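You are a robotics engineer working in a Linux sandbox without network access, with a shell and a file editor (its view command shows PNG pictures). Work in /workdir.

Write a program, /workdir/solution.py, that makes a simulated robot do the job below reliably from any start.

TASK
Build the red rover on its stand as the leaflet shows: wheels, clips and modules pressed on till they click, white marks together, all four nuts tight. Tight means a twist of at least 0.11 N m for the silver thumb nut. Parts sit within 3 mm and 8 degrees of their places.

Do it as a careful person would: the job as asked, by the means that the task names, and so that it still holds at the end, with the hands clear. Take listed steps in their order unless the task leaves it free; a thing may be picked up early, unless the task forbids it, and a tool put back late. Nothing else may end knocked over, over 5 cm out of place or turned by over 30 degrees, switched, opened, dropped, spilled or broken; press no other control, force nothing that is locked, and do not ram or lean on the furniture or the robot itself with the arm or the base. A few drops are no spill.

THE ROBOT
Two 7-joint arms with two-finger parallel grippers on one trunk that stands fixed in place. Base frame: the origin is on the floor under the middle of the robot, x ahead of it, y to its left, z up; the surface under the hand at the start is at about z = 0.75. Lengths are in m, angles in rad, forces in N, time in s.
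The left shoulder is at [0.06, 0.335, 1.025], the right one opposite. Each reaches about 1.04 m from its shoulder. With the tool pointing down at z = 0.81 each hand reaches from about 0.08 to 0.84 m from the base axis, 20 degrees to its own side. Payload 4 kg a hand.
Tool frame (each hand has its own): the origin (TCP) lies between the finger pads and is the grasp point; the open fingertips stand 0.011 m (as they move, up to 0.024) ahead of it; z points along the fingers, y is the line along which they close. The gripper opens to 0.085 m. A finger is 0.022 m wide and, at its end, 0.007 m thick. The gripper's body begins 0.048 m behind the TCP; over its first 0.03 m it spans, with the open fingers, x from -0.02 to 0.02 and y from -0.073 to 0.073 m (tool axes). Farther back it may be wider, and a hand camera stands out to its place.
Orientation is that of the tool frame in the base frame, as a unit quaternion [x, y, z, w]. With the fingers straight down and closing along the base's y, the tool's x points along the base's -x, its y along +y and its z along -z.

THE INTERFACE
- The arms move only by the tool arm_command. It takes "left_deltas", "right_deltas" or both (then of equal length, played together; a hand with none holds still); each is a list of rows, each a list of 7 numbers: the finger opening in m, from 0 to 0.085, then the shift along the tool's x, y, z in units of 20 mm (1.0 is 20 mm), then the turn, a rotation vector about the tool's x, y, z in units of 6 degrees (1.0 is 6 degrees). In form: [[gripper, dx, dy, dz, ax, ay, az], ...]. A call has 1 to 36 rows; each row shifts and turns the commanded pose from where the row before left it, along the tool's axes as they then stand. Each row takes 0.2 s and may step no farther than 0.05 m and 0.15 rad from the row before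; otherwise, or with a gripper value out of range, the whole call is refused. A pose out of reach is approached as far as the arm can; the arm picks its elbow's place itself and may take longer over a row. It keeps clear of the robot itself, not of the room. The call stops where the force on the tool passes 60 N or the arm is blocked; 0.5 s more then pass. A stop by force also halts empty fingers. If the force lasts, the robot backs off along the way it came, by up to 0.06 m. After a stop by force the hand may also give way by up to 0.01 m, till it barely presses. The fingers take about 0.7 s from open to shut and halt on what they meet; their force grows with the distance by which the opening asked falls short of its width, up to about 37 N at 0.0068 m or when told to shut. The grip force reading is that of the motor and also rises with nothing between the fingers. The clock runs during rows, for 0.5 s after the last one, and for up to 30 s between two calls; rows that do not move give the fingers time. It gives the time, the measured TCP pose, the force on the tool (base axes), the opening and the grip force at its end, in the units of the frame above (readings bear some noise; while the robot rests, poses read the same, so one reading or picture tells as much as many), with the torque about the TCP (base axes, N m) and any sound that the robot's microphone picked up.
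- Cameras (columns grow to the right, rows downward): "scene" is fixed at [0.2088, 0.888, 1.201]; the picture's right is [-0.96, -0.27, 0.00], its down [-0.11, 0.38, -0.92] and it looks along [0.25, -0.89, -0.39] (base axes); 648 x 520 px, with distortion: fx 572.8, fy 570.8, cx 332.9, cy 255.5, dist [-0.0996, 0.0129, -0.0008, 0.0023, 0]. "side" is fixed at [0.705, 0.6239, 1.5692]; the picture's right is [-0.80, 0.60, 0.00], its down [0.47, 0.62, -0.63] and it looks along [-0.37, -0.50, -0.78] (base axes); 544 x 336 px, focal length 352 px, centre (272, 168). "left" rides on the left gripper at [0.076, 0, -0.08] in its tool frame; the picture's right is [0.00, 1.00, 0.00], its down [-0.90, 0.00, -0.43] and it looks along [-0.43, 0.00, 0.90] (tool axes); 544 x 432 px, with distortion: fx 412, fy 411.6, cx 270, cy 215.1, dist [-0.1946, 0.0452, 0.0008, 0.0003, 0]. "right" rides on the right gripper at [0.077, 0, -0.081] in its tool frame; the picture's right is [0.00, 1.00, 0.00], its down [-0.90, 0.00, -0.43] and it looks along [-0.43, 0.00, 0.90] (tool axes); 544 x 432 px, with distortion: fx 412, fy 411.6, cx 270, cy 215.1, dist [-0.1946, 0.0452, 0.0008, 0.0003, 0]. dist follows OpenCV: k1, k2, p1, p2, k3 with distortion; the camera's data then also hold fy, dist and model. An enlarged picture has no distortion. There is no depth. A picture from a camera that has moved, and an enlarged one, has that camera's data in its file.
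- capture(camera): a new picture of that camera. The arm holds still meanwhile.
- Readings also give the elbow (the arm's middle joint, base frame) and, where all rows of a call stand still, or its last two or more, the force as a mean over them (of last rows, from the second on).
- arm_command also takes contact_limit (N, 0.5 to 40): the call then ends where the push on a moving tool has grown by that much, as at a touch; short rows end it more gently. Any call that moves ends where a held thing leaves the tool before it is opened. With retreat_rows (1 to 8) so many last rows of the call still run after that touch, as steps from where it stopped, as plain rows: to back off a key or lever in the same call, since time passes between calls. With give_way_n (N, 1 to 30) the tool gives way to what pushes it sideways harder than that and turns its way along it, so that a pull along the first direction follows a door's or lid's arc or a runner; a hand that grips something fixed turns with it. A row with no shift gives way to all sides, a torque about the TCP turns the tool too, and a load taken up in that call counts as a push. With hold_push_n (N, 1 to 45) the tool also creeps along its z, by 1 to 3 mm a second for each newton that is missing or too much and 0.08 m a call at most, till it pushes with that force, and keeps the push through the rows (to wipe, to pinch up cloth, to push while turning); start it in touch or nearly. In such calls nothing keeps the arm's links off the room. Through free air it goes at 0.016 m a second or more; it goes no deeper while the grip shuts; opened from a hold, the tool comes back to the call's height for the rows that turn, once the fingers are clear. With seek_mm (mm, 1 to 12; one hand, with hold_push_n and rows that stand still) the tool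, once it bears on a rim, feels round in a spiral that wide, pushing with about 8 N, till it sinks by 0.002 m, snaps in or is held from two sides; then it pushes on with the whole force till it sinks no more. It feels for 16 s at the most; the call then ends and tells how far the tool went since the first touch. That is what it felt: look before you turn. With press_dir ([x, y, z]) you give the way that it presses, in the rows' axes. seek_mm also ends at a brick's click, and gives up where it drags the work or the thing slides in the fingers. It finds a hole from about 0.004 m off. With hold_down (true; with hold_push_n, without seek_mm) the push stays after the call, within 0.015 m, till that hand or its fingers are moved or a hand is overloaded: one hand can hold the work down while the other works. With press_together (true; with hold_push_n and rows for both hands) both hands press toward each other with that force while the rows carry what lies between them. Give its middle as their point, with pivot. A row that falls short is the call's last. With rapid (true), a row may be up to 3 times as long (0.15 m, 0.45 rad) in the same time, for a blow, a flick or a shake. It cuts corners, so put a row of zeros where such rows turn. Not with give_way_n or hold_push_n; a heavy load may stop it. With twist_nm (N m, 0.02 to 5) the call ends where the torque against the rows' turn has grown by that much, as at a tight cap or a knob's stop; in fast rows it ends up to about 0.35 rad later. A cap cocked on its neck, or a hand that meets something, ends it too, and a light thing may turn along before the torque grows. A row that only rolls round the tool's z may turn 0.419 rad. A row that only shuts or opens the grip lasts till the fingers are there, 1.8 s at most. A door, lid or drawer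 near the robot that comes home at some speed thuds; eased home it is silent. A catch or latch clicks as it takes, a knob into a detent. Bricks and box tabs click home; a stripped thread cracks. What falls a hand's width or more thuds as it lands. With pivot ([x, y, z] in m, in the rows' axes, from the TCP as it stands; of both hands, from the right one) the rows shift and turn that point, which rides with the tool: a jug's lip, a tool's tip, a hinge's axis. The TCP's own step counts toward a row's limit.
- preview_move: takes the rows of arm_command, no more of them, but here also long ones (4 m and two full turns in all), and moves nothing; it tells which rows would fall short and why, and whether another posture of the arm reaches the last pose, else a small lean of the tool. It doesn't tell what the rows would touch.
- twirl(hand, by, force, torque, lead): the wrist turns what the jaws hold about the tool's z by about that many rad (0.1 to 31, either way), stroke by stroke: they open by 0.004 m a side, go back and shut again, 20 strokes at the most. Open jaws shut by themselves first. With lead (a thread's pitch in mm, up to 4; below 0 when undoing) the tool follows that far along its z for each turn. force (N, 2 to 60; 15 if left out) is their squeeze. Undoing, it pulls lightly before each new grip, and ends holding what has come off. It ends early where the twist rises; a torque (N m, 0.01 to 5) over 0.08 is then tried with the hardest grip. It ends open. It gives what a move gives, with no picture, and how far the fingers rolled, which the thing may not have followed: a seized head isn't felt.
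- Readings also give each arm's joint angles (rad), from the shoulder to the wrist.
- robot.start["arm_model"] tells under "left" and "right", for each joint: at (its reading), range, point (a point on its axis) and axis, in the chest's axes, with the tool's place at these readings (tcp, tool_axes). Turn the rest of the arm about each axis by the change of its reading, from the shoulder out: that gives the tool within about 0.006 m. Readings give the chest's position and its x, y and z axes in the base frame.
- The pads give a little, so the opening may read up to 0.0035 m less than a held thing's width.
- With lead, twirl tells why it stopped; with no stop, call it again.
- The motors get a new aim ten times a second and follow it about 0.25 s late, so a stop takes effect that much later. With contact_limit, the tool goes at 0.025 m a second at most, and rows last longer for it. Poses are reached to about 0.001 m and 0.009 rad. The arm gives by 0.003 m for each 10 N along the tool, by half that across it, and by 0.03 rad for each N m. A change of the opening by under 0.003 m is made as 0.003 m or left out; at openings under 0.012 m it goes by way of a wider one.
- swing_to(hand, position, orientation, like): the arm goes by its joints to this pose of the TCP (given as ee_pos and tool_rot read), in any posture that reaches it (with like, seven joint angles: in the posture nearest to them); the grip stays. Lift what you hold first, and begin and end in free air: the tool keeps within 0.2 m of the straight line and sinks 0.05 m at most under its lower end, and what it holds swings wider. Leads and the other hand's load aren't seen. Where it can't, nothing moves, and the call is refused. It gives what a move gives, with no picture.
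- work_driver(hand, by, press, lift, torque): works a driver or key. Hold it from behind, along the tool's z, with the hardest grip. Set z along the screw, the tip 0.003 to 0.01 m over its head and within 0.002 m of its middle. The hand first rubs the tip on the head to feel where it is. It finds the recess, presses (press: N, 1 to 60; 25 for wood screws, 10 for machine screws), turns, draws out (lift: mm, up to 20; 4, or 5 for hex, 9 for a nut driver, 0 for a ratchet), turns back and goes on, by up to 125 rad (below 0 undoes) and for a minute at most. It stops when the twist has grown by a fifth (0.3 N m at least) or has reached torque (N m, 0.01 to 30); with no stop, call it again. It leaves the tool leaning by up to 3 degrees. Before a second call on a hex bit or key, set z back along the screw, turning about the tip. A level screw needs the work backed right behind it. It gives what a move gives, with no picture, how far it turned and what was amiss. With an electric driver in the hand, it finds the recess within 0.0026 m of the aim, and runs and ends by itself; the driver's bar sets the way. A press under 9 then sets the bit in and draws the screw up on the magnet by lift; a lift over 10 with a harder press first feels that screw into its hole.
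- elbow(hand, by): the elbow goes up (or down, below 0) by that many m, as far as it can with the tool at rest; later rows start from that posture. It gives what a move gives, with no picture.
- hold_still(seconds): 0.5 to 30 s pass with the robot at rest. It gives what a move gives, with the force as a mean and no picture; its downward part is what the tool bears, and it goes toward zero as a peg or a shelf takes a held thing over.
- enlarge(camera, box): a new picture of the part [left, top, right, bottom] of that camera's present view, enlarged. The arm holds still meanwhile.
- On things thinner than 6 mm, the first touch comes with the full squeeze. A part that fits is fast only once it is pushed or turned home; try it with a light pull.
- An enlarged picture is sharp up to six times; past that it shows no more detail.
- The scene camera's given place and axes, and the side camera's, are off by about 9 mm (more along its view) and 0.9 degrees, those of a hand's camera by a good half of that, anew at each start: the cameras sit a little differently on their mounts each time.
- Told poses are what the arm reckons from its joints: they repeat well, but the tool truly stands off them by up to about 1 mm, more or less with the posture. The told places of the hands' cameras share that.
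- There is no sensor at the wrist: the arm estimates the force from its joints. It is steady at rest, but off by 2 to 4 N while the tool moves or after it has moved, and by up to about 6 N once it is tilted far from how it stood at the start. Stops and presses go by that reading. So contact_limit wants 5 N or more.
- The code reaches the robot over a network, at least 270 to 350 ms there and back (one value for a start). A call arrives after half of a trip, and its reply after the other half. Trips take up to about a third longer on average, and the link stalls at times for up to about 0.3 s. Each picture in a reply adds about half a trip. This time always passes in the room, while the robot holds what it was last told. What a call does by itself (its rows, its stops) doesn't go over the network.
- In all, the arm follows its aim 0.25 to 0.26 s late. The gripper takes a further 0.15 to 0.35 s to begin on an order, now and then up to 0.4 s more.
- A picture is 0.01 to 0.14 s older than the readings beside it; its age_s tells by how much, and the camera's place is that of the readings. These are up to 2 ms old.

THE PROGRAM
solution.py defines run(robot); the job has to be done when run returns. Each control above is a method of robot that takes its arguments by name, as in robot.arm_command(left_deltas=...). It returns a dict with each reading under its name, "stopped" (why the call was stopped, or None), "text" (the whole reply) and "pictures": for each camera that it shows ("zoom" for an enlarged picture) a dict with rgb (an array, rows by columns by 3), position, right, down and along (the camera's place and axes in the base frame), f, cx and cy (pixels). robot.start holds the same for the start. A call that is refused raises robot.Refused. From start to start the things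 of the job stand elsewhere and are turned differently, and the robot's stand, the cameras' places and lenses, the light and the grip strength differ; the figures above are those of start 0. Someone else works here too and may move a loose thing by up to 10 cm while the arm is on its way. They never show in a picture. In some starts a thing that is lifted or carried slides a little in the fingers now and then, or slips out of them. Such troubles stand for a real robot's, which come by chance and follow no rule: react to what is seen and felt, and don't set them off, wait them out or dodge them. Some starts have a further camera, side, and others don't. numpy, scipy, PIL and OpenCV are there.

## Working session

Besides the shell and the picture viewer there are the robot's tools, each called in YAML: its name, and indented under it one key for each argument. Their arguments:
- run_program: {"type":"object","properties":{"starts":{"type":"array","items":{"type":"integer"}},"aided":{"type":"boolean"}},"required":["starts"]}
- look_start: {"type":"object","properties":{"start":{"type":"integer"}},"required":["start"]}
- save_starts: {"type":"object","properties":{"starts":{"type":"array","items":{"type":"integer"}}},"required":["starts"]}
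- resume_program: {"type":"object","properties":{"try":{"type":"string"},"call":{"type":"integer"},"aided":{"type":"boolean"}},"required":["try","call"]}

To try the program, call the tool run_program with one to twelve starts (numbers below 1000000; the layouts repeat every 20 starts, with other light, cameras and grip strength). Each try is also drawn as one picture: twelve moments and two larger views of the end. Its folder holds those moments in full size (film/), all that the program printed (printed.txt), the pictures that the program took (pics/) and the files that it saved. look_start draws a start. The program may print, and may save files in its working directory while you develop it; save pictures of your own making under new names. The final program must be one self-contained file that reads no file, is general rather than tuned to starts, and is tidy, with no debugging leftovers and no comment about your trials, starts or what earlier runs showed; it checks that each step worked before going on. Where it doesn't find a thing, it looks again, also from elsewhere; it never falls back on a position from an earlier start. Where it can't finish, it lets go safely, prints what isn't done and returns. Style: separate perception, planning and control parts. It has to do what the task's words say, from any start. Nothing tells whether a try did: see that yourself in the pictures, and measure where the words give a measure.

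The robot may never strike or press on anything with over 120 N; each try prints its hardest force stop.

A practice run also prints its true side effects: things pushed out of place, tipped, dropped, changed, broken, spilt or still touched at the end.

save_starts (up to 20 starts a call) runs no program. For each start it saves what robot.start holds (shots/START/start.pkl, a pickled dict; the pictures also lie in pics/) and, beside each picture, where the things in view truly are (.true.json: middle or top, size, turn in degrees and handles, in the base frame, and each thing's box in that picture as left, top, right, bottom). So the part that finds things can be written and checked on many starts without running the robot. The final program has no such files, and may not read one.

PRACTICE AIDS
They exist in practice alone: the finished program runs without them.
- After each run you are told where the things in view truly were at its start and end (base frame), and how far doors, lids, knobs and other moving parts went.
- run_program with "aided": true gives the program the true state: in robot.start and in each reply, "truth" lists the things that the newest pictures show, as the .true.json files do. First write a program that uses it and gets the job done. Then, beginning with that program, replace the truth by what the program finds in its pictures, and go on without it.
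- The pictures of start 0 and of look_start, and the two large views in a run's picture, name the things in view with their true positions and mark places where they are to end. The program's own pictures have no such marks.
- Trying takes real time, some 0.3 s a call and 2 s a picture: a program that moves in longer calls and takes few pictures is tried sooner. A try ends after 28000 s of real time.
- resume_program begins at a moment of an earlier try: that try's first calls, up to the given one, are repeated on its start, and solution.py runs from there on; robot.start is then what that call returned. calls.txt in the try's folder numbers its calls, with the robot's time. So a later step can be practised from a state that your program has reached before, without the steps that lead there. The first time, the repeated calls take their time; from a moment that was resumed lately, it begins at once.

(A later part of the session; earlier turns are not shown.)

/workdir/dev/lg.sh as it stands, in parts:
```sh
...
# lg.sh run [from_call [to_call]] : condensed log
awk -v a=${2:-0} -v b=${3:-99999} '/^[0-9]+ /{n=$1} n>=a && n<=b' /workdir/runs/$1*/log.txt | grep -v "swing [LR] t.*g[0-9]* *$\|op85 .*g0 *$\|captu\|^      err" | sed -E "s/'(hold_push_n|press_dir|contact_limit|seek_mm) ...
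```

run_program:
  starts: [31,32,33,34,35,36,37,39,41,42,43,44]

```text
start 31: the program ran to its end; ended at 6 s after 1 calls; force stops 0; side effects: none; picture: runs/022_start31/film.png
truly, at the start (base frame, m): gear motor middle [0.587, -0.132, 0.775], turned -151.0 degrees; gear motor middle [0.616, 0.125, 0.775], turned 77.0 degrees; rover battery middle [0.534, 0.175, 0.766], turned -131.0 degrees; deck spacer middle [0.434, 0.379, 0.776], turned -37.0 degrees; deck spacer middle [0.619, 0.25, 0.776], turned -64.0 degrees; deck spacer middle [0.535, 0.409, 0.771], turned -44.0 degrees; deck spacer middle [0.623, 0.336, 0.776], turned 152.0 degrees; rover deck middle [0.508, -0.444, 0.774], turned 134.0 degrees; drive wheel middle [0.44, -0.18, 0.766], turned -90.0 degrees; drive wheel middle [0.418, 0.169, 0.766], turned -30.0 degrees; motor clip middle [0.353, -0.024, 0.756], turned -8.0 degrees; motor clip middle [0.43, 0.226, 0.761], turned -88.0 degrees; silver thumb nut middle [0.681, 0.31, 0.757], turned 54.0 degrees; silver thumb nut middle [0.401, 0.284, 0.762], turned 8.0 degrees; silver thumb nut middle [0.494, 0.443, 0.757], turned -117.0 degrees; silver thumb nut middle [0.504, 0.262, 0.762], turned 21.0 degrees
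truly, at the end (base frame, m): gear motor middle [0.587, -0.132, 0.775], turned -151.0 degrees; gear motor middle [0.616, 0.125, 0.775], turned 77.0 degrees; rover battery middle [0.534, 0.175, 0.766], turned -131.0 degrees; deck spacer middle [0.434, 0.379, 0.776], turned -37.0 degrees; deck spacer middle [0.619, 0.25, 0.776], turned -64.0 degrees; deck spacer middle [0.535, 0.409, 0.771], turned -44.0 degrees; deck spacer middle [0.623, 0.336, 0.776], turned 152.0 degrees; rover deck middle [0.508, -0.444, 0.774], turned 134.0 degrees; drive wheel middle [0.44, -0.18, 0.766], turned -90.0 degrees; drive wheel middle [0.418, 0.169, 0.766], turned -30.0 degrees; motor clip middle [0.353, -0.024, 0.756], turned -8.0 degrees; motor clip middle [0.43, 0.226, 0.761], turned -88.0 degrees; silver thumb nut middle [0.681, 0.31, 0.757], turned 54.0 degrees; silver thumb nut middle [0.401, 0.284, 0.762], turned 8.0 degrees; silver thumb nut middle [0.494, 0.443, 0.757], turned -117.0 degrees; silver thumb nut middle [0.504, 0.262, 0.762], turned 21.0 degrees
Giving up: the left arm has no free way.
The left hand is not parked: the left arm has no free way.
Not fitted: motor, motor, clip, clip, wheel, wheel, line sensor, battery, spacer, spacer, spacer, spacer, deck, nut, nut, nut, nut, beacon, sonar, controller.

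start 32: the program ran to its end; ended at 1593 s after 527 calls; force stops 0; side effects: none; picture: runs/022_start32/film.png
truly, at the start (base frame, m): gear motor middle [0.512, -0.203, 0.775], turned 127.0 degrees; gear motor middle [0.549, 0.031, 0.775], turned 7.0 degrees; rover battery middle [0.519, 0.108, 0.766], turned -92.0 degrees; deck spacer middle [0.496, 0.29, 0.776], turned 3.0 degrees; deck spacer middle [0.459, 0.318, 0.776], turned 21.0 degrees; deck spacer middle [0.517, 0.327, 0.776], turned -134.0 degrees; deck spacer middle [0.551, 0.188, 0.776], turned -64.0 degrees; rover deck middle [0.459, -0.496, 0.774], turned 122.0 degrees; drive wheel middle [0.39, -0.201, 0.766], turned 48.0 degrees; drive wheel middle [0.433, 0.173, 0.766], turned 100.0 degrees; motor clip middle [0.298, -0.375, 0.756], turned -23.0 degrees; motor clip middle [0.565, -0.197, 0.761], turned -22.0 degrees; silver thumb nut middle [0.67, 0.184, 0.757], turned 142.0 degrees; silver thumb nut middle [0.619, 0.323, 0.757], turned -175.0 degrees; silver thumb nut middle [0.331, 0.284, 0.762], turned -104.0 degrees; silver thumb nut middle [0.421, 0.357, 0.757], turned 77.0 degrees
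truly, at the end (base frame, m): gear motor middle [0.496, -0.137, 0.792], turned 180.0 degrees; gear motor middle [0.496, -0.024, 0.792], turned -180.0 degrees; rover battery middle [0.441, -0.081, 0.792], turned 0.0 degrees; deck spacer middle [0.376, -0.033, 0.802], turned -147.0 degrees; deck spacer middle [0.548, -0.033, 0.802], turned -34.0 degrees; deck spacer middle [0.548, -0.129, 0.802], turned -95.0 degrees; deck spacer middle [0.456, 0.117, 0.761], turned -127.0 degrees; rover deck middle [0.46, -0.497, 0.774], turned 121.0 degrees; drive wheel middle [0.517, -0.158, 0.792], turned 179.0 degrees; drive wheel middle [0.517, -0.004, 0.791], turned 1.0 degrees; motor clip middle [0.498, -0.127, 0.795], turned 0.0 degrees; motor clip middle [0.498, -0.035, 0.795], turned -179.0 degrees; silver thumb nut middle [0.67, 0.184, 0.757], turned 142.0 degrees; silver thumb nut middle [0.619, 0.323, 0.757], turned -175.0 degrees; silver thumb nut middle [0.332, 0.284, 0.762], turned -104.0 degrees; silver thumb nut middle [0.421, 0.357, 0.757], turned 77.0 degrees
Trying again: the motor has left the fingers.
Trying again: the spacer has left the fingers.
Trying again: no way was found to fit the spacer.
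Trying again: no way was found to fit the spacer.
Trying again: no way was found to fit the spacer.
Trying again: no way was found to fit the spacer.
Trying again: no way was found to fit the spacer.
Trying again: no way was found to fit the spacer.
Trying again: no way was found to fit the spacer.
Trying again: no way was found to fit the spacer.
CRASH ast):
  File "solution.py", line 2588, in run
    try: _run(SPY)
         ~~~~^^^^^
  File "solution.py", line 2463, in run
    builder.build()
    ~~~~~~~~~~~~~^^
  File "solution.py", line 2319, in build
    self.report(setback)
    ~~~~~~~~~~~^^^^^^^^^
  File "solution.py", line 2553, in report
    if self.fails >= FAILS: raise SystemExit
                            ^^^^^^^^^^^^^^^^
SystemExit

start 33: the program ran to its end; ended at 2442 s after 782 calls; force stops 0; side effects: none; picture: runs/022_start33/film.png
truly, at the start (base frame, m): gear motor middle [0.495, -0.242, 0.775], turned -90.0 degrees; gear motor middle [0.499, 0.137, 0.775], turned -122.0 degrees; rover battery middle [0.412, 0.149, 0.766], turned 154.0 degrees; deck spacer middle [0.381, 0.356, 0.771], turned -171.0 degrees; deck spacer middle [0.448, 0.329, 0.776], turned 120.0 degrees; deck spacer middle [0.288, 0.396, 0.771], turned 5.0 degrees; deck spacer middle [0.281, 0.184, 0.776], turned -126.0 degrees; rover deck middle [0.347, -0.487, 0.775], turned -75.0 degrees; drive wheel middle [0.335, -0.254, 0.766], turned 180.0 degrees; drive wheel middle [0.313, 0.05, 0.766], turned -129.0 degrees; motor clip middle [0.524, 0.014, 0.761], turned -7.0 degrees; motor clip middle [0.454, 0.073, 0.761], turned -141.0 degrees; silver thumb nut middle [0.352, 0.304, 0.762], turned 156.0 degrees; silver thumb nut middle [0.491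, 0.325, 0.762], turned 174.0 degrees; silver thumb nut middle [0.261, 0.277, 0.759], turned -95.0 degrees; silver thumb nut middle [0.531, 0.302, 0.762], turned -150.0 degrees
truly, at the end (base frame, m): gear motor middle [0.447, -0.024, 0.792], turned -180.0 degrees; gear motor middle [0.447, -0.137, 0.792], turned -180.0 degrees; rover battery middle [0.391, -0.081, 0.792], turned 0.0 degrees; deck spacer middle [0.328, -0.033, 0.802], turned -24.0 degrees; deck spacer middle [0.499, -0.128, 0.802], turned -179.0 degrees; deck spacer middle [0.5, -0.032, 0.802], turned 153.0 degrees; deck spacer middle [0.328, -0.129, 0.802], turned 84.0 degrees; rover deck middle [0.414, -0.08, 0.835], turned -180.0 degrees; drive wheel middle [0.468, -0.003, 0.791], turned -2.0 degrees; drive wheel middle [0.469, -0.157, 0.791], turned 1.0 degrees; motor clip middle [0.449, -0.126, 0.795], turned -179.0 degrees; motor clip middle [0.449, -0.034, 0.795], turned 180.0 degrees; silver thumb nut middle [0.327, -0.033, 0.834], turned -7.0 degrees; silver thumb nut middle [0.499, -0.032, 0.834], turned 36.0 degrees; silver thumb nut middle [0.327, -0.129, 0.834], turned -122.0 degrees; silver thumb nut middle [0.499, -0.128, 0.834], turned -80.0 degrees
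Trying again: the line sensor did not click.
Trying again: no way was found to fit the line sensor.
Trying again: the nut is not where it was.
Trying again: the controller is not where it was.
The rover is built.

start 34: the program ran to its end; ended at 2674 s after 882 calls; force stops 0; side effects: none; picture: runs/022_start34/film.png
truly, at the start (base frame, m): gear motor middle [0.601, -0.324, 0.775], turned 93.0 degrees; gear motor middle [0.554, -0.061, 0.775], turned -99.0 degrees; rover battery middle [0.492, 0.053, 0.766], turned -123.0 degrees; deck spacer middle [0.632, 0.207, 0.776], turned 58.0 degrees; deck spacer middle [0.399, 0.214, 0.776], turned -44.0 degrees; deck spacer middle [0.669, 0.19, 0.771], turned 126.0 degrees; deck spacer middle [0.6, 0.105, 0.776], turned -59.0 degrees; rover deck middle [0.517, -0.559, 0.778], turned -88.0 degrees; drive wheel middle [0.441, -0.317, 0.766], turned -157.0 degrees; drive wheel middle [0.432, -0.044, 0.766], turned -117.0 degrees; motor clip middle [0.601, -0.266, 0.761], turned 81.0 degrees; motor clip middle [0.353, 0.073, 0.756], turned 1.0 degrees; silver thumb nut middle [0.395, 0.287, 0.757], turned -136.0 degrees; silver thumb nut middle [0.519, 0.225, 0.762], turned 81.0 degrees; silver thumb nut middle [0.422, 0.163, 0.762], turned -145.0 degrees; silver thumb nut middle [0.569, 0.204, 0.762], turned -40.0 degrees
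truly, at the end (base frame, m): gear motor middle [0.548, -0.127, 0.792], turned 180.0 degrees; gear motor middle [0.548, -0.24, 0.792], turned 180.0 degrees; rover battery middle [0.493, -0.183, 0.792], turned 180.0 degrees; deck spacer middle [0.601, -0.136, 0.802], turned 82.0 degrees; deck spacer middle [0.429, -0.232, 0.802], turned -69.0 degrees; deck spacer middle [0.601, -0.232, 0.802], turned 166.0 degrees; deck spacer middle [0.429, -0.135, 0.802], turned -114.0 degrees; rover deck middle [0.516, -0.183, 0.835], turned 180.0 degrees; drive wheel middle [0.57, -0.261, 0.791], turned -1.0 degrees; drive wheel middle [0.57, -0.106, 0.791], turned -151.0 degrees; motor clip middle [0.55, -0.229, 0.795], turned -180.0 degrees; motor clip middle [0.55, -0.137, 0.795], turned 180.0 degrees; silver thumb nut middle [0.428, -0.231, 0.834], turned 176.0 degrees; silver thumb nut middle [0.6, -0.231, 0.834], turned 180.0 degrees; silver thumb nut middle [0.601, -0.135, 0.834], turned 70.0 degrees; silver thumb nut middle [0.429, -0.135, 0.834], turned -163.0 degrees
Trying again: the rover cannot be held down.
Trying again: the rover cannot be held down.
Trying again: the left arm has no free way.
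Trying again: the left arm has no free way.
Trying again: the left arm has no free way.
Trying again: the rover cannot be held down.
Trying again: the left arm has no free way.
Trying again: the rover cannot be held down.
Trying again: the controller is not where it was.
The rover is built.

start 35: the program ran to its end; ended at 1442 s after 573 calls; force stops 0; side effects: none; picture: runs/022_start35/film.png
truly, at the start (base frame, m): gear motor middle [0.357, -0.103, 0.77], turned 90.0 degrees; gear motor middle [0.596, 0.063, 0.775], turned -171.0 degrees; rover battery middle [0.515, 0.035, 0.766], turned 180.0 degrees; deck spacer middle [0.668, 0.182, 0.771], turned -85.0 degrees; deck spacer middle [0.392, 0.183, 0.776], turned -108.0 degrees; deck spacer middle [0.626, 0.187, 0.776], turned -136.0 degrees; deck spacer middle [0.544, 0.196, 0.776], turned -161.0 degrees; rover deck middle [0.44, -0.554, 0.778], turned 159.0 degrees; drive wheel middle [0.44, -0.33, 0.766], turned -90.0 degrees; drive wheel middle [0.44, -0.03, 0.766], turned -90.0 degrees; motor clip middle [0.651, -0.41, 0.766], turned 72.0 degrees; motor clip middle [0.347, 0.051, 0.756], turned -155.0 degrees; silver thumb nut middle [0.501, 0.312, 0.757], turned -67.0 degrees; silver thumb nut middle [0.39, 0.221, 0.762], turned 8.0 degrees; silver thumb nut middle [0.588, 0.256, 0.757], turned -127.0 degrees; silver thumb nut middle [0.485, 0.259, 0.757], turned 87.0 degrees
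truly, at the end (base frame, m): gear motor middle [0.546, -0.125, 0.792], turned 180.0 degrees; gear motor middle [0.546, -0.238, 0.792], turned 180.0 degrees; rover battery middle [0.49, -0.181, 0.792], turned 0.0 degrees; deck spacer middle [0.427, -0.133, 0.802], turned 170.0 degrees; deck spacer middle [0.394, 0.181, 0.776], turned -114.0 degrees; deck spacer middle [0.598, -0.229, 0.802], turned -121.0 degrees; deck spacer middle [0.598, -0.134, 0.802], turned 97.0 degrees; rover deck middle [0.441, -0.555, 0.778], turned 159.0 degrees; drive wheel middle [0.567, -0.258, 0.791], turned -9.0 degrees; drive wheel middle [0.567, -0.104, 0.791], turned -173.0 degrees; motor clip middle [0.548, -0.135, 0.795], turned -180.0 degrees; motor clip middle [0.548, -0.227, 0.795], turned 0.0 degrees; silver thumb nut middle [0.501, 0.312, 0.757], turned -67.0 degrees; silver thumb nut middle [0.392, 0.22, 0.762], turned 8.0 degrees; silver thumb nut middle [0.588, 0.256, 0.757], turned -127.0 degrees; silver thumb nut middle [0.485, 0.259, 0.757], turned 87.0 degrees
Trying again: the motor could not be gripped.
Trying again: the motor is not where it was.
Trying again: the left arm has no free way.
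Trying again: the rover cannot be held down.
Trying again: the rover cannot be held down.
Trying again: the left arm has no free way.
Trying again: the rover cannot be held down.
Trying again: the left arm has no free way.
Trying again: the left arm has no free way.
Trying again: the rover cannot be held down.
CRASH ast):
  File "solution.py", line 2588, in run
    try: _run(SPY)
         ~~~~^^^^^
  File "solution.py", line 2463, in run
    builder.build()
    ~~~~~~~~~~~~~^^
  File "solution.py", line 2319, in build
    self.report(setback)
    ~~~~~~~~~~~^^^^^^^^^
  File "solution.py", line 2553, in report
    if self.fails >= FAILS: raise SystemExit
                            ^^^^^^^^^^^^^^^^
SystemExit

start 36: the program ran to its end; ended at 2477 s after 788 calls; force stops 0; side effects: none; picture: runs/022_start36/film.png
truly, at the start (base frame, m): gear motor middle [0.599, -0.366, 0.775], turned -16.0 degrees; gear motor middle [0.593, -0.051, 0.775], turned 46.0 degrees; rover battery middle [0.567, 0.057, 0.766], turned -34.0 degrees; deck spacer middle [0.624, 0.215, 0.776], turned -2.0 degrees; deck spacer middle [0.492, 0.18, 0.776], turned 29.0 degrees; deck spacer middle [0.55, 0.292, 0.771], turned -26.0 degrees; deck spacer middle [0.686, 0.117, 0.771], turned 84.0 degrees; rover deck middle [0.583, -0.574, 0.776], turned -14.0 degrees; drive wheel middle [0.454, -0.296, 0.766], turned -45.0 degrees; drive wheel middle [0.44, -0.03, 0.766], turned -90.0 degrees; motor clip middle [0.446, -0.411, 0.761], turned 11.0 degrees; motor clip middle [0.351, 0.026, 0.756], turned -94.0 degrees; silver thumb nut middle [0.568, 0.139, 0.762], turned -32.0 degrees; silver thumb nut middle [0.361, 0.274, 0.757], turned 104.0 degrees; silver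 thumb nut middle [0.362, 0.191, 0.759], turned 65.0 degrees; silver thumb nut middle [0.383, 0.116, 0.762], turned 17.0 degrees
truly, at the end (base frame, m): gear motor middle [0.549, -0.24, 0.792], turned 180.0 degrees; gear motor middle [0.549, -0.127, 0.792], turned 180.0 degrees; rover battery middle [0.494, -0.183, 0.792], turned 0.0 degrees; deck spacer middle [0.602, -0.231, 0.802], turned -180.0 degrees; deck spacer middle [0.43, -0.135, 0.802], turned 108.0 degrees; deck spacer middle [0.601, -0.136, 0.802], turned 2.0 degrees; deck spacer middle [0.43, -0.231, 0.802], turned -22.0 degrees; rover deck middle [0.516, -0.185, 0.835], turned 180.0 degrees; drive wheel middle [0.57, -0.26, 0.791], turned -178.0 degrees; drive wheel middle [0.571, -0.106, 0.791], turned -172.0 degrees; motor clip middle [0.551, -0.137, 0.795], turned 180.0 degrees; motor clip middle [0.551, -0.229, 0.795], turned -180.0 degrees; silver thumb nut middle [0.601, -0.135, 0.834], turned 117.0 degrees; silver thumb nut middle [0.429, -0.135, 0.834], turned -177.0 degrees; silver thumb nut middle [0.601, -0.231, 0.834], turned 28.0 degrees; silver thumb nut middle [0.429, -0.231, 0.834], turned 152.0 degrees
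Trying again: the clip is not where it was.
Trying again: the deck is not where it was.
Trying again: the nut is not where it was.
Trying again: the nut could not be gripped.
Trying again: the nut is not where it was.
The rover is built.

start 37: the program ran to its end; ended at 2379 s after 768 calls; force stops 0; side effects: none; picture: runs/022_start37/film.png
truly, at the start (base frame, m): gear motor middle [0.495, -0.341, 0.775], turned -90.0 degrees; gear motor middle [0.498, 0.01, 0.775], turned -36.0 degrees; rover battery middle [0.415, 0.035, 0.766], turned -180.0 degrees; deck spacer middle [0.288, 0.179, 0.776], turned 178.0 degrees; deck spacer middle [0.284, 0.082, 0.776], turned -25.0 degrees; deck spacer middle [0.492, 0.225, 0.776], turned -139.0 degrees; deck spacer middle [0.654, 0.203, 0.771], turned 109.0 degrees; rover deck middle [0.394, -0.599, 0.772], turned -1.0 degrees; drive wheel middle [0.34, -0.33, 0.766], turned -90.0 degrees; drive wheel middle [0.326, -0.028, 0.766], turned -11.0 degrees; motor clip middle [0.467, -0.284, 0.761], turned 52.0 degrees; motor clip middle [0.519, -0.047, 0.761], turned 47.0 degrees; silver thumb nut middle [0.281, 0.251, 0.757], turned -39.0 degrees; silver thumb nut middle [0.427, 0.149, 0.762], turned -71.0 degrees; silver thumb nut middle [0.493, 0.178, 0.762], turned 65.0 degrees; silver thumb nut middle [0.359, 0.173, 0.762], turned -70.0 degrees
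truly, at the end (base frame, m): gear motor middle [0.447, -0.238, 0.792], turned -180.0 degrees; gear motor middle [0.447, -0.125, 0.792], turned 180.0 degrees; rover battery middle [0.391, -0.181, 0.792], turned 180.0 degrees; deck spacer middle [0.328, -0.134, 0.802], turned -14.0 degrees; deck spacer middle [0.328, -0.23, 0.802], turned 77.0 degrees; deck spacer middle [0.499, -0.23, 0.802], turned -14.0 degrees; deck spacer middle [0.5, -0.134, 0.802], turned -31.0 degrees; rover deck middle [0.414, -0.181, 0.835], turned 180.0 degrees; drive wheel middle [0.468, -0.259, 0.791], turned -6.0 degrees; drive wheel middle [0.468, -0.104, 0.791], turned 179.0 degrees; motor clip middle [0.449, -0.227, 0.795], turned -179.0 degrees; motor clip middle [0.449, -0.135, 0.795], turned -180.0 degrees; silver thumb nut middle [0.327, -0.229, 0.834], turned -3.0 degrees; silver thumb nut middle [0.499, -0.134, 0.834], turned -145.0 degrees; silver thumb nut middle [0.327, -0.133, 0.834], turned -107.0 degrees; silver thumb nut middle [0.499, -0.23, 0.834], turned 173.0 degrees
Trying again: the clip is not where it was.
Trying again: the battery has left the fingers.
The rover is built.

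start 39: the program ran to its end; ended at 2384 s after 732 calls; force stops 0; side effects: none; picture: runs/022_start39/film.png
truly, at the start (base frame, m): gear motor middle [0.495, -0.192, 0.775], turned -90.0 degrees; gear motor middle [0.506, 0.123, 0.775], turned 156.0 degrees; rover battery middle [0.464, 0.199, 0.766], turned 81.0 degrees; deck spacer middle [0.459, 0.327, 0.776], turned -139.0 degrees; deck spacer middle [0.41, 0.231, 0.776], turned -161.0 degrees; deck spacer middle [0.258, 0.388, 0.771], turned -24.0 degrees; deck spacer middle [0.418, 0.284, 0.776], turned 29.0 degrees; rover deck middle [0.483, -0.415, 0.777], turned -144.0 degrees; drive wheel middle [0.327, -0.165, 0.766], turned 18.0 degrees; drive wheel middle [0.337, 0.085, 0.766], turned 168.0 degrees; motor clip middle [0.553, -0.039, 0.766], turned 119.0 degrees; motor clip middle [0.53, 0.181, 0.761], turned -72.0 degrees; silver thumb nut middle [0.409, 0.376, 0.762], turned -127.0 degrees; silver thumb nut middle [0.367, 0.231, 0.762], turned -66.0 degrees; silver thumb nut middle [0.344, 0.354, 0.762], turned 108.0 degrees; silver thumb nut middle [0.62, 0.228, 0.757], turned 162.0 degrees
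truly, at the end (base frame, m): gear motor middle [0.446, -0.086, 0.792], turned 180.0 degrees; gear motor middle [0.446, 0.026, 0.792], turned 180.0 degrees; rover battery middle [0.391, -0.03, 0.792], turned 0.0 degrees; deck spacer middle [0.498, 0.018, 0.802], turned 58.0 degrees; deck spacer middle [0.327, 0.018, 0.802], turned 49.0 degrees; deck spacer middle [0.327, -0.078, 0.802], turned 140.0 degrees; deck spacer middle [0.498, -0.078, 0.802], turned -75.0 degrees; rover deck middle [0.414, -0.029, 0.835], turned 180.0 degrees; drive wheel middle [0.468, 0.047, 0.791], turned 86.0 degrees; drive wheel middle [0.468, -0.107, 0.791], turned -178.0 degrees; motor clip middle [0.448, -0.076, 0.795], turned -180.0 degrees; motor clip middle [0.449, 0.016, 0.795], turned 180.0 degrees; silver thumb nut middle [0.499, 0.018, 0.834], turned -42.0 degrees; silver thumb nut middle [0.498, -0.078, 0.834], turned 38.0 degrees; silver thumb nut middle [0.326, -0.078, 0.834], turned -79.0 degrees; silver thumb nut middle [0.327, 0.018, 0.834], turned 86.0 degrees
Trying again: the spacer is not where it was.
Trying again: the deck is not where it was.
The rover is built.

start 41: the program ran to its end; ended at 2215 s after 693 calls; force stops 0; side effects: none; picture: runs/022_start41/film.png
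truly, at the start (base frame, m): gear motor middle [0.544, -0.196, 0.775], turned -18.0 degrees; gear motor middle [0.547, 0.126, 0.775], turned 2.0 degrees; rover battery middle [0.465, 0.185, 0.766], turned 180.0 degrees; deck spacer middle [0.394, 0.252, 0.776], turned -180.0 degrees; deck spacer middle [0.377, 0.3, 0.776], turned -19.0 degrees; deck spacer middle [0.347, 0.363, 0.776], turned -79.0 degrees; deck spacer middle [0.489, 0.246, 0.776], turned -144.0 degrees; rover deck middle [0.421, -0.414, 0.777], turned -77.0 degrees; drive wheel middle [0.365, -0.148, 0.766], turned 174.0 degrees; drive wheel middle [0.423, 0.103, 0.766], turned 17.0 degrees; motor clip middle [0.391, -0.269, 0.761], turned 14.0 degrees; motor clip middle [0.566, 0.2, 0.761], turned 25.0 degrees; silver thumb nut middle [0.521, 0.361, 0.762], turned -43.0 degrees; silver thumb nut middle [0.577, 0.351, 0.762], turned -173.0 degrees; silver thumb nut middle [0.641, 0.271, 0.757], turned 47.0 degrees; silver thumb nut middle [0.405, 0.422, 0.757], turned 90.0 degrees
truly, at the end (base frame, m): gear motor middle [0.497, 0.027, 0.792], turned 180.0 degrees; gear motor middle [0.497, -0.085, 0.792], turned 180.0 degrees; rover battery middle [0.441, -0.029, 0.792], turned 0.0 degrees; deck spacer middle [0.549, -0.076, 0.802], turned 3.0 degrees; deck spacer middle [0.378, -0.077, 0.802], turned 44.0 degrees; deck spacer middle [0.549, 0.019, 0.802], turned -2.0 degrees; deck spacer middle [0.377, 0.019, 0.802], turned 69.0 degrees; rover deck middle [0.464, -0.028, 0.835], turned 180.0 degrees; drive wheel middle [0.518, -0.106, 0.791], turned 1.0 degrees; drive wheel middle [0.518, 0.048, 0.791], turned 169.0 degrees; motor clip middle [0.499, 0.017, 0.795], turned 180.0 degrees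; motor clip middle [0.499, -0.075, 0.795], turned 180.0 degrees; silver thumb nut middle [0.549, 0.019, 0.834], turned 107.0 degrees; silver thumb nut middle [0.377, -0.077, 0.834], turned 54.0 degrees; silver thumb nut middle [0.549, -0.077, 0.834], turned -133.0 degrees; silver thumb nut middle [0.377, 0.019, 0.834], turned 19.0 degrees
Trying again: the motor could not be gripped.
Trying again: the motor is not where it was.
The rover is built.

start 42: the program ran to its end; ended at 1666 s after 603 calls; force stops 0; side effects: none; picture: runs/022_start42/film.png
truly, at the start (base frame, m): gear motor middle [0.545, -0.242, 0.775], turned -90.0 degrees; gear motor middle [0.522, 0.079, 0.775], turned -19.0 degrees; rover battery middle [0.522, 0.167, 0.766], turned -78.0 degrees; deck spacer middle [0.341, 0.248, 0.776], turned -179.0 degrees; deck spacer middle [0.367, 0.214, 0.776], turned 13.0 degrees; deck spacer middle [0.455, 0.358, 0.771], turned -55.0 degrees; deck spacer middle [0.427, 0.205, 0.776], turned -55.0 degrees; rover deck middle [0.388, -0.428, 0.779], turned 1.0 degrees; drive wheel middle [0.375, -0.238, 0.766], turned -147.0 degrees; drive wheel middle [0.42, 0.07, 0.766], turned -13.0 degrees; motor clip middle [0.476, -0.195, 0.761], turned -82.0 degrees; motor clip middle [0.579, 0.005, 0.761], turned -171.0 degrees; silver thumb nut middle [0.699, 0.179, 0.757], turned -97.0 degrees; silver thumb nut middle [0.46, 0.402, 0.757], turned -149.0 degrees; silver thumb nut middle [0.327, 0.357, 0.757], turned -161.0 degrees; silver thumb nut middle [0.439, 0.246, 0.762], turned 39.0 degrees
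truly, at the end (base frame, m): gear motor middle [0.495, -0.136, 0.792], turned -180.0 degrees; gear motor middle [0.495, -0.024, 0.792], turned -180.0 degrees; rover battery middle [0.44, -0.08, 0.792], turned 0.0 degrees; deck spacer middle [0.548, -0.127, 0.802], turned -68.0 degrees; deck spacer middle [0.548, -0.032, 0.802], turned -122.0 degrees; deck spacer middle [0.396, -0.24, 0.761], turned 23.0 degrees; deck spacer middle [0.377, -0.033, 0.802], turned -174.0 degrees; rover deck middle [0.39, -0.428, 0.779], turned 1.0 degrees; drive wheel middle [0.517, -0.157, 0.791], turned 3.0 degrees; drive wheel middle [0.517, -0.003, 0.791], turned -2.0 degrees; motor clip middle [0.498, -0.034, 0.795], turned -180.0 degrees; motor clip middle [0.498, -0.126, 0.795], turned -179.0 degrees; silver thumb nut middle [0.699, 0.179, 0.757], turned -97.0 degrees; silver thumb nut middle [0.46, 0.402, 0.757], turned -149.0 degrees; silver thumb nut middle [0.327, 0.357, 0.757], turned -161.0 degrees; silver thumb nut middle [0.441, 0.246, 0.762], turned 39.0 degrees
Trying again: the spacer is not in its seat.
Trying again: the spacer is not where it was.
Trying again: the spacer is not in its seat.
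Trying again: the spacer is not where it was.
Trying again: no way was found to fit the spacer.
Trying again: no way was found to fit the spacer.
Trying again: no way was found to fit the spacer.
Trying again: no way was found to fit the spacer.
Trying again: no way was found to fit the spacer.
Trying again: no way was found to fit the spacer.
CRASH ast):
  File "solution.py", line 2588, in run
    try: _run(SPY)
         ~~~~^^^^^
  File "solution.py", line 2463, in run
    builder.build()
    ~~~~~~~~~~~~~^^
  File "solution.py", line 2319, in build
    self.report(setback)
    ~~~~~~~~~~~^^^^^^^^^
  File "solution.py", line 2553, in report
    if self.fails >= FAILS: raise SystemExit
                            ^^^^^^^^^^^^^^^^
SystemExit

start 43: the program ran to its end; ended at 1987 s after 768 calls; force stops 0; side effects: none; picture: runs/022_start43/film.png
truly, at the start (base frame, m): gear motor middle [0.546, -0.21, 0.775], turned 35.0 degrees; gear motor middle [0.562, 0.111, 0.775], turned 9.0 degrees; rover battery middle [0.537, 0.216, 0.766], turned -74.0 degrees; deck spacer middle [0.607, 0.385, 0.771], turned 62.0 degrees; deck spacer middle [0.667, 0.29, 0.771], turned -21.0 degrees; deck spacer middle [0.709, 0.23, 0.771], turned 145.0 degrees; deck spacer middle [0.35, 0.424, 0.771], turned 79.0 degrees; rover deck middle [0.486, -0.431, 0.775], turned 153.0 degrees; drive wheel middle [0.39, -0.18, 0.766], turned -90.0 degrees; drive wheel middle [0.415, 0.134, 0.766], turned 2.0 degrees; motor clip middle [0.318, 0.059, 0.766], turned -70.0 degrees; motor clip middle [0.498, 0.127, 0.761], turned 121.0 degrees; silver thumb nut middle [0.458, 0.347, 0.762], turned 116.0 degrees; silver thumb nut middle [0.53, 0.37, 0.762], turned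 -127.0 degrees; silver thumb nut middle [0.483, 0.296, 0.762], turned -170.0 degrees; silver thumb nut middle [0.442, 0.247, 0.762], turned -41.0 degrees
truly, at the end (base frame, m): gear motor middle [0.495, 0.025, 0.792], turned -180.0 degrees; gear motor middle [0.495, -0.087, 0.792], turned -180.0 degrees; rover battery middle [0.453, -0.034, 0.799], turned 14.0 degrees; deck spacer middle [0.608, 0.385, 0.771], turned 64.0 degrees; deck spacer middle [0.667, 0.29, 0.771], turned -21.0 degrees; deck spacer middle [0.709, 0.23, 0.771], turned 145.0 degrees; deck spacer middle [0.35, 0.424, 0.771], turned 79.0 degrees; rover deck middle [0.487, -0.432, 0.775], turned 153.0 degrees; drive wheel middle [0.517, 0.046, 0.791], turned -179.0 degrees; drive wheel middle [0.517, -0.108, 0.791], turned -180.0 degrees; motor clip middle [0.497, 0.015, 0.795], turned 0.0 degrees; motor clip middle [0.498, -0.077, 0.795], turned -180.0 degrees; silver thumb nut middle [0.459, 0.346, 0.762], turned 116.0 degrees; silver thumb nut middle [0.531, 0.369, 0.762], turned -127.0 degrees; silver thumb nut middle [0.484, 0.295, 0.762], turned -170.0 degrees; silver thumb nut middle [0.443, 0.246, 0.762], turned -41.0 degrees
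Trying again: the clip is not where it was.
Trying again: the battery has left the fingers.
Trying again: no way was found to fit the battery.
Trying again: no way was found to fit the battery.
Trying again: no way was found to fit the battery.
Trying again: no way was found to fit the battery.
Trying again: no way was found to fit the battery.
Trying again: no way was found to fit the battery.
Trying again: no way was found to fit the battery.
Trying again: no way was found to fit the battery.
CRASH ast):
  File "solution.py", line 2588, in run
    try: _run(SPY)
         ~~~~^^^^^
  File "solution.py", line 2463, in run
    builder.build()
    ~~~~~~~~~~~~~^^
  File "solution.py", line 2319, in build
    self.report(setback)
    ~~~~~~~~~~~^^^^^^^^^
  File "solution.py", line 2553, in report
    if self.fails >= FAILS: raise SystemExit
                            ^^^^^^^^^^^^^^^^
SystemExit

start 44: the program ran to its end; ended at 2367 s after 760 calls; force stops 0; side effects: none; picture: runs/022_start44/film.png
truly, at the start (base frame, m): gear motor middle [0.487, -0.122, 0.775], turned -123.0 degrees; gear motor middle [0.437, 0.134, 0.775], turned -93.0 degrees; rover battery middle [0.321, 0.247, 0.766], turned -148.0 degrees; deck spacer middle [0.413, 0.278, 0.776], turned -13.0 degrees; deck spacer middle [0.455, 0.482, 0.771], turned -23.0 degrees; deck spacer middle [0.512, 0.429, 0.776], turned 58.0 degrees; deck spacer middle [0.605, 0.342, 0.771], turned 98.0 degrees; rover deck middle [0.433, -0.407, 0.773], turned 137.0 degrees; drive wheel middle [0.34, -0.13, 0.766], turned -90.0 degrees; drive wheel middle [0.504, 0.236, 0.766], turned -149.0 degrees; motor clip middle [0.273, -0.023, 0.766], turned 99.0 degrees; motor clip middle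 [0.426, 0.204, 0.761], turned 129.0 degrees; silver thumb nut middle [0.325, 0.378, 0.762], turned -165.0 degrees; silver thumb nut middle [0.28, 0.458, 0.757], turned 174.0 degrees; silver thumb nut middle [0.408, 0.418, 0.762], turned -154.0 degrees; silver thumb nut middle [0.521, 0.329, 0.762], turned -68.0 degrees
truly, at the end (base frame, m): gear motor middle [0.446, -0.035, 0.792], turned 180.0 degrees; gear motor middle [0.447, 0.077, 0.792], turned 180.0 degrees; rover battery middle [0.391, 0.021, 0.792], turned -180.0 degrees; deck spacer middle [0.327, 0.069, 0.802], turned 173.0 degrees; deck spacer middle [0.499, 0.069, 0.802], turned 171.0 degrees; deck spacer middle [0.499, -0.027, 0.802], turned -123.0 degrees; deck spacer middle [0.327, -0.027, 0.802], turned 145.0 degrees; rover deck middle [0.413, 0.022, 0.835], turned 180.0 degrees; drive wheel middle [0.468, 0.098, 0.791], turned -179.0 degrees; drive wheel middle [0.468, -0.056, 0.791], turned -1.0 degrees; motor clip middle [0.449, 0.067, 0.795], turned 180.0 degrees; motor clip middle [0.449, -0.025, 0.795], turned -179.0 degrees; silver thumb nut middle [0.327, -0.027, 0.834], turned 59.0 degrees; silver thumb nut middle [0.499, -0.027, 0.834], turned 64.0 degrees; silver thumb nut middle [0.327, 0.069, 0.834], turned -7.0 degrees; silver thumb nut middle [0.499, 0.069, 0.834], turned 158.0 degrees
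Trying again: the controller could not be gripped.
Trying again: the controller is not where it was.
The rover is built.
```

```bash
cd /workdir
for d in runs/022_*; do echo "$d $(tail -1 $d/log.txt)"; done; grep -h "heard" runs/022_*/log.txt | sed 's/.*heard/heard/' | sort | uniq -c
```

```text
runs/022_start31 real 5 s, cpu 1 s, rss 168
runs/022_start32 real 2648 s, cpu 674 s, rss 369
runs/022_start33 real 4391 s, cpu 143 s, rss 282
runs/022_start34 real 4738 s, cpu 181 s, rss 283
runs/022_start35 real 1993 s, cpu 146 s, rss 304
runs/022_start36 real 4448 s, cpu 145 s, rss 279
runs/022_start37 real 4344 s, cpu 186 s, rss 270
runs/022_start39 real 4081 s, cpu 168 s, rss 310
runs/022_start41 real 3877 s, cpu 129 s, rss 279
runs/022_start42 real 2534 s, cpu 573 s, rss 421
runs/022_start43 real 2082 s, cpu 114 s, rss 270
runs/022_start44 real 4124 s, cpu 143 s, rss 280
      1 heard: pop
     76 heard: snap
```

View /workdir/runs/022_start33/film.png

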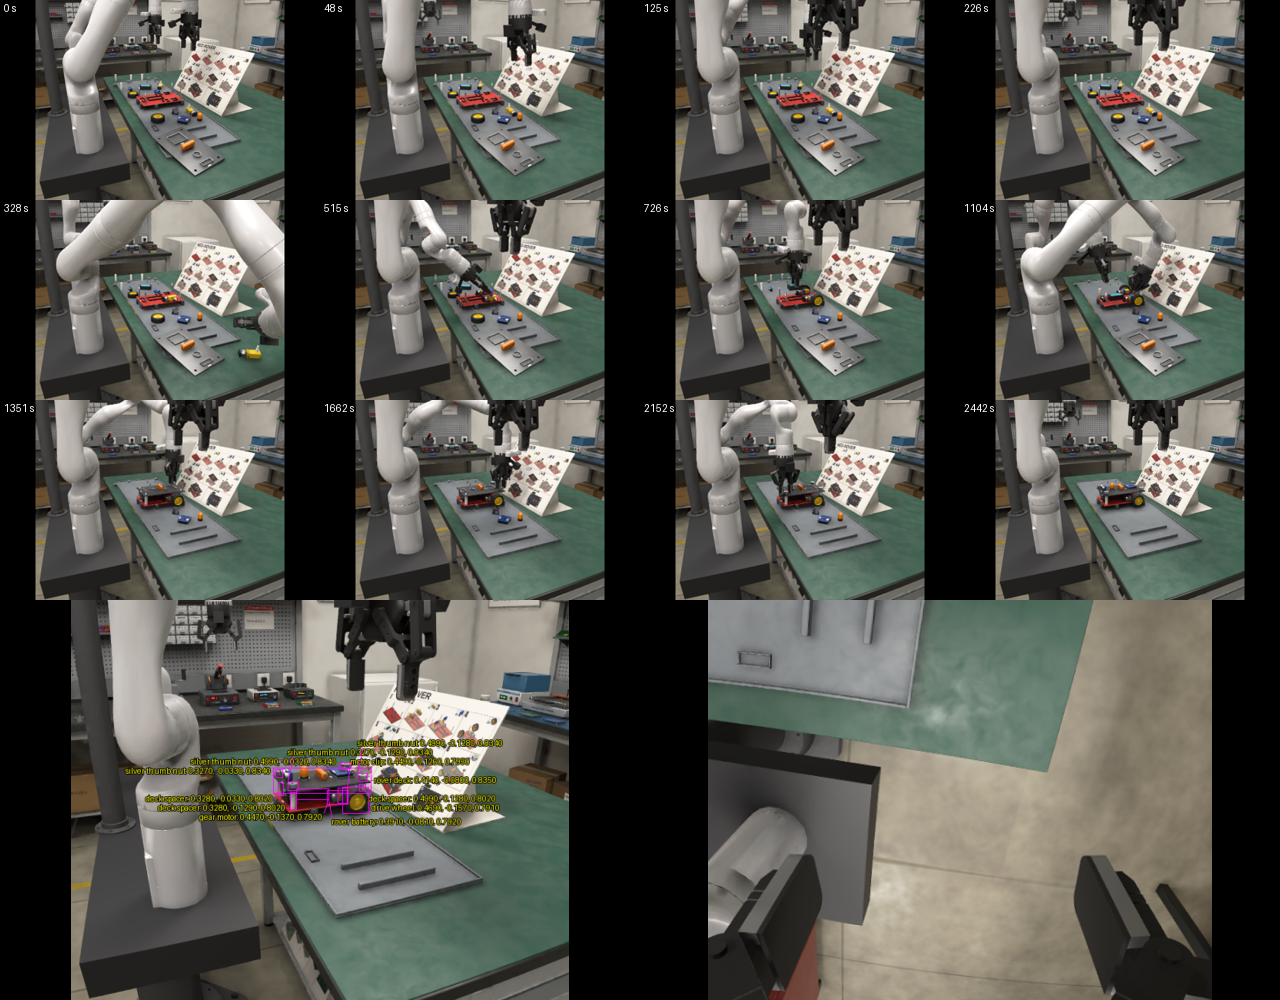

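```bash
cd /workdir; cat runs/022_start31/log.txt; for s in 34 35; do echo; grep -n "===\|##\|FIT\|holder" runs/022_start$s/log.txt | cut -c1-170 | awk '/spacer/{p=1} p' | head -50; done
```

```text
## Giving up: the left arm has no free way.
1 swing R t6 p[ 300.2 -550.3 1100.6] F[2.4 0.8 1.2] w85.1 g0   
## The left hand is not parked: the left arm has no free way.
## Not fitted: motor, motor, clip, clip, wheel, wheel, line sensor, battery, spacer, spacer, spacer, spacer, deck, nut, nut, nut, nut, beacon, sonar, controller.
real 5 s, cpu 1 s, rss 168

402:=== spacer seat [-86. -48.   0.] L cost 1.0 w13 open[25. 21.] 15^>15^ from [635.  205.1 754.8] to [ 597.9 -133.6  780.2] (3s)
424:   FIT spacer True missing 0.5 off [-0.1 -0.1  0.5]
430:=== spacer seat [-86.  48.   0.] R cost 1.6 w13 open[25. 21.] 30^>30^ from [667.5 190.2 791.9] to [ 598.1 -229.6  822.2] (3s)
454:   FIT spacer True missing 0.5 off [-0.4  0.4  0.5]
460:=== spacer seat [ 86. -48.   0.] R cost 1.0 w13 open[25. 21.] 15v>15v from [602.8 103.7 754.9] to [ 425.9 -133.8  780.4] (4s)
471:   holder z [ 0.  -2.6 -9.7] x [10. -0.  0.] gap 28
488:   FIT spacer True missing 0.1 off [-0.1  0.5  0.1]
498:=== spacer seat [86. 48.  0.] R cost 1.1 w13 open[25. 21.] 15v>15v from [402.7 212.2 796.9] to [ 426.1 -229.8  822.3] (4s)
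521:## Trying again: the rover cannot be held down.
522:=== spacer seat [86. 48.  0.] R cost 1.1 w13 open[25. 21.] 15v>15v from [401.6 211.6 754.6] to [ 426.  -229.8  780.3] (5s)
546:## Trying again: the rover cannot be held down.
547:=== spacer seat [86. 48.  0.] R cost 1.0 w13 open[25. 21.] 15^>15^ from [401.3 210.5 797. ] to [ 426.1 -229.8  822.3] (4s)
559:   holder z [ 0.  -2.6 -9.7] x [10. -0.  0.] gap 26
568:## Trying again: the left arm has no free way.
569:=== spacer seat [86. 48.  0.] R cost 1.1 w13 open[25. 21.] 15^>15^ from [401.6 210.3 754.7] to [ 426.  -229.8  780.3] (4s)
581:   holder z [ 0.  -4.5 -8.9] x [10. -0.  0.] gap 27
590:## Trying again: the left arm has no free way.
591:=== spacer seat [86. 48.  0.] R cost 1.1 w13 open[25. 21.] 15^>15^ from [401.1 210.  754.7] to [ 426.  -229.8  780.3] (5s)
603:   holder z [ 0.  -4.5 -8.9] x [10. -0.  0.] gap 27
612:## Trying again: the left arm has no free way.
613:=== spacer seat [86. 48.  0.] R cost 1.1 w13 open[25. 21.] 15v>15v from [400.7 210.2 754.6] to [ 426.  -229.8  780.3] (8s)
637:## Trying again: the rover cannot be held down.
638:=== spacer seat [86. 48.  0.] R cost 1.1 w13 open[25. 21.] 15^>15^ from [400.2 208.9 797.1] to [ 426.1 -229.8  822.3] (10s)
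650:   holder z [ 0.  -2.6 -9.7] x [10. -0.  0.] gap 25
659:## Trying again: the left arm has no free way.
660:=== spacer seat [86. 48.  0.] R cost 1.1 w13 open[25. 21.] 15v>15v from [399.8 208.9 796.8] to [ 426.1 -229.8  822.3] (4s)
684:## Trying again: the rover cannot be held down.
685:=== spacer seat [86. 48.  0.] R cost 2.0 w13 open[25. 21.] 45v>45v from [399.3 208.3 755.2] to [ 426.  -229.8  780.3] (6s)
697:   holder z [ 0.  -2.6 -9.7] x [10. -0.  0.] gap 59
713:   FIT spacer True missing 0.1 off [-0.1 -1.2  0.1]
722:=== deck seat [ 0.  0. 46.] R cost 0.1 w50 open[62. 58.] 8^>0 from [ 518.1 -559.3  771. ] to [ 512.  -181.7  826.3] (1s)
742:   FIT deck True missing 1.3 off [0.7 0.  1.3]
749:=== nut seat [ 86. -48.  46.] L cost 1.0 w22 open[34. 31.] 0>0 from [572.2 202.  754.9] to [ 426.  -133.8  826.4] (0s)
762:   holder z [ 0.   2.6 -9.7] x [10. -0. -0.] gap 38
782:   FIT nut True missing 4.4 off [-1.2  0.   4.4]
798:=== nut seat [-86. -48.  46.] R cost 1.9 w22 open[34. 31.] 0>0 from [429.1 162.9 754.9] to [ 599.9 -133.1  826.2] (0s)
821:   FIT nut True missing 5.4 off [-0.7 -0.5  5.4]
833:=== nut seat [86. 48. 46.] R cost 2.2 w22 open[34. 31.] 0>0 from [394.2 286.8 749.9] to [ 427.5 -228.4  826.3] (0s)
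844:   holder z [ 0.  -4.5 -8.9] x [10. -0.  0.] gap 32
868:   FIT nut False missing 9.2 off [ 1.1 -0.1  9.2]
883:   FIT nut True missing 4.8 off [-1.5 -0.8  4.8]
898:=== nut STAGE L cost 5.1 w22 open[34. 30.] 15^>15^ from [525.5 224.  754.9] to [509.5  19.3 754.9] (1s)
918:=== nut seat [-86.  48.  46.] R cost 1.7 w22 open[34. 31.] 0>0 from [508.2  19.7 754.9] to [ 599.5 -229.1  826.2] (0s)
941:   FIT nut True missing 5.8 off [ 0.1 -0.6  5.8]
954:=== beacon seat [42.  0. 46.] R cost 3.6 w20 open[32. 28.] 30^>60v from [ 611.5 -416.4  764.8] to [ 471.5 -182.4  826.3] (0s)
978:   FIT beacon True missing -0.1 off [-0.3 -0.4 -0.1]
984:=== sonar seat [83.  0. 46.] R cost 0.3 w17 open[29. 25.] 2>0 from [ 404.4 -414.3  755.7] to [ 430.5 -182.4  826.3] (1s)
995:   holder z [ 0.  -2.6 -9.7] x [10. -0.  0.] gap 17
1015:   FIT sonar True missing 0.4 off [ 1.  -0.2  0.4]
1025:=== controller seat [-52.   0.  46.] R cost 2.4 w55 open[67. 63.] 0>0 from [ 537.1 -382.8  754.9] to [ 567.7 -182.8  826.2] (0s)

409:=== spacer seat [-86. -48.   0.] L cost 0.9 w13 open[25. 21.] 15^>15^ from [548.6 195.  797. ] to [ 598.7 -133.4  822.5] (4s)
431:   FIT spacer True missing 0.1 off [-0.2 -1.   0.1]
437:=== spacer seat [-86.  48.   0.] R cost 1.3 w13 open[25. 21.] 15^>15^ from [630.6 185.4 797. ] to [ 598.1 -229.4  822.5] (3s)
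458:   FIT spacer True missing 0.2 off [0.1 0.3 0.2]
464:=== spacer seat [ 86. -48.   0.] L cost 1.0 w13 open[25. 21.] 15^>15^ from [668.1 181.6 750.1] to [ 426.7 -132.4  780.4] (4s)
476:   holder z [-2.5  0.8 -9.7] x [ 8.4  5.1 -1.7] gap 47
493:   FIT spacer True missing 0.9 off [-0.3  0.1  0.9]
503:=== spacer seat [86. 48.  0.] R cost 1.0 w13 open[25. 21.] 15^>15^ from [396.9 182.7 755. ] to [ 426.1 -228.4  780.4] (4s)
516:   holder z [ 0.  -4.5 -8.9] x [10. -0.  0.] gap 27
527:## Trying again: the left arm has no free way.
528:=== spacer seat [86. 48.  0.] R cost 1.0 w13 open[25. 21.] 15v>15v from [394.2 183.4 755. ] to [ 426.1 -228.4  780.4] (7s)
549:## Trying again: the rover cannot be held down.
550:=== spacer seat [86. 48.  0.] R cost 1.0 w13 open[25. 21.] 15v>15v from [394.1 182.7 797.1] to [ 426.1 -228.4  822.4] (4s)
571:## Trying again: the rover cannot be held down.
572:=== spacer seat [86. 48.  0.] R cost 1.0 w13 open[25. 21.] 15^>15^ from [394.6 182.8 797.1] to [ 426.1 -228.4  822.4] (4s)
584:   holder z [ 0.  -4.5 -8.9] x [10. -0.  0.] gap 27
594:## Trying again: the left arm has no free way.
595:=== spacer seat [86. 48.  0.] R cost 1.0 w13 open[25. 21.] 15v>15v from [394.4 181.8 754.6] to [ 426.1 -228.4  780.4] (4s)
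616:## Trying again: the rover cannot be held down.
617:=== spacer seat [86. 48.  0.] R cost 1.0 w13 open[25. 21.] 15^>15^ from [394.1 182.6 797.2] to [ 426.1 -228.4  822.4] (5s)
629:   holder z [ 0.  -2.6 -9.7] x [10. -0.  0.] gap 24
639:## Trying again: the left arm has no free way.
640:=== spacer seat [86. 48.  0.] R cost 1.0 w13 open[25. 21.] 15^>15^ from [394.8 181.4 755.5] to [ 426.1 -228.4  780.4] (9s)
652:   holder z [ 0.  -2.6 -9.7] x [10. -0.  0.] gap 24
662:## Trying again: the left arm has no free way.
663:=== spacer seat [86. 48.  0.] R cost 1.0 w13 open[25. 21.] 15v>15v from [394.2 181.6 796.8] to [ 426.1 -228.4  822.4] (7s)
684:## Trying again: the rover cannot be held down.
```

```bash
cd /workdir; grep -H -B12 -A8 "heard: pop" runs/022_*/log.txt | sed 's/runs.022_//; s/.log.txt//' | grep -v "swing [LR] t.*g[0-9]* *$" | sed -E "s/'(hold_push_n|press_dir|contact_limit|seek_mm)'/\1/g; s/arm_c //; s/ +/ /g" | cut -c1-220; grep -H "FIT.*False" runs/022_*/log.txt | cut -c10-
```

```text
start42- held line sensor 0.47 tool axes [-0.7 0. -0.7 1.7 -2.8 0. ]
start42- seat [ 0.2 -0.1 0.4 -0.4 0.1 1.9]
start42-323 L x2 op0 d[-0.4 -0.3 31.1] t760 p[383.7 -80.6 820.1] F[-1.2 0.9 -1.1] w48.1 g47 
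start42-325 captu L pic57 
start42- held line sensor 0.50 tool axes [ -0.1 0. -0.3 2. -21.8 0.5]
start42- seat [ 0. -0.2 0.1 -0.2 -0.2 -0.1]
start42-326 L x1 op0 d[0. 0.2 0.4] t763 p[384.2 -80.1 819.2] F[-1.3 0.5 -1.3] w48.1 g46 
start42-327 L x1 op0 d[-0.3 -0. 10.8] t764 p[385. -80.3 811.7] F[-1.7 0.6 4.9] w48.1 g46 {contact_limit: 10.0} 
start42- err [ 0.8 -0.2 3.3 -4. -2. 0. ]
start42-328 L x6 op0 d[0. 0. 0.] t766 p[385.1 -80.4 811.4] F[-5.4 4.9 22.1] w48.1 g47 {hold_push_n: 22.0, press_dir: [-0.03, -0.0, 1.0]} 
start42-329 L x6 op0 d[0. 0. 0.] t768 p[385.3 -80.4 811.3] F[-8. 9.4 34.5] w48.1 g47 {hold_push_n: 34.0, press_dir: [-0.03, -0.0, 1.0]} 
start42-330 L x6 op0 d[0. 0. 0.] t770 p[385.8 -80.6 811.1] F[-9.4 12.2 50.7] w48.1 g46 {hold_push_n: 45.0, press_dir: [-0.02, -0.0, 1.0]} heard: snap
start42:331 swing L t772 p[385.7 -80.5 812.1] F[-3.1 0.8 1.5] w48.1 g47 heard: pop
start42- FIT line sensor True missing 2.7 off [ 1.7 -0.3 2.7]
start42-333 R x2 op0 d[ 5.6 34.1 -66.6] t775 p[524.9 -84.8 879.5] F[-0.7 -0.3 -0.8] w0.0 g35 
start42-335 L x1 op56 d[0. 0. 0.] t788 p[385.2 -80.6 812.2] F[-1.5 0.8 -0.6] w56.4 g0 
start42-336 L x2 op56 d[ 2.1 0.2 -75. ] t789 p[385.9 -79.8 886.8] F[-0.8 0.4 -1.8] w56.4 g0 
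start42-337 L x1 op85 d[0. 0. 0.] t791 p[386. -80.2 886.6] F[-0.9 0.6 -1.6] w85.3 g0 
start42-339 captu L pic58 
start33/log.txt:   FIT clip False missing 5.6 off [-1.1 -0.9  5.6]
start34/log.txt:   FIT line sensor False missing 5.4 off [ 1.1 -0.3  5.4]
start34/log.txt:   FIT nut False missing 9.2 off [ 1.1 -0.1  9.2]
start36/log.txt:   FIT line sensor False missing 3.2 off [ 1.6 -0.3  3.2]
start36/log.txt:   FIT line sensor False missing 3.0 off [ 1.8 -0.2  3. ]
start41/log.txt:   FIT clip False missing 6.0 off [0.7 0.8 6. ]
start42/log.txt:   FIT wheel False missing 9.0 off [ 0.  -9.  -0.3]
```

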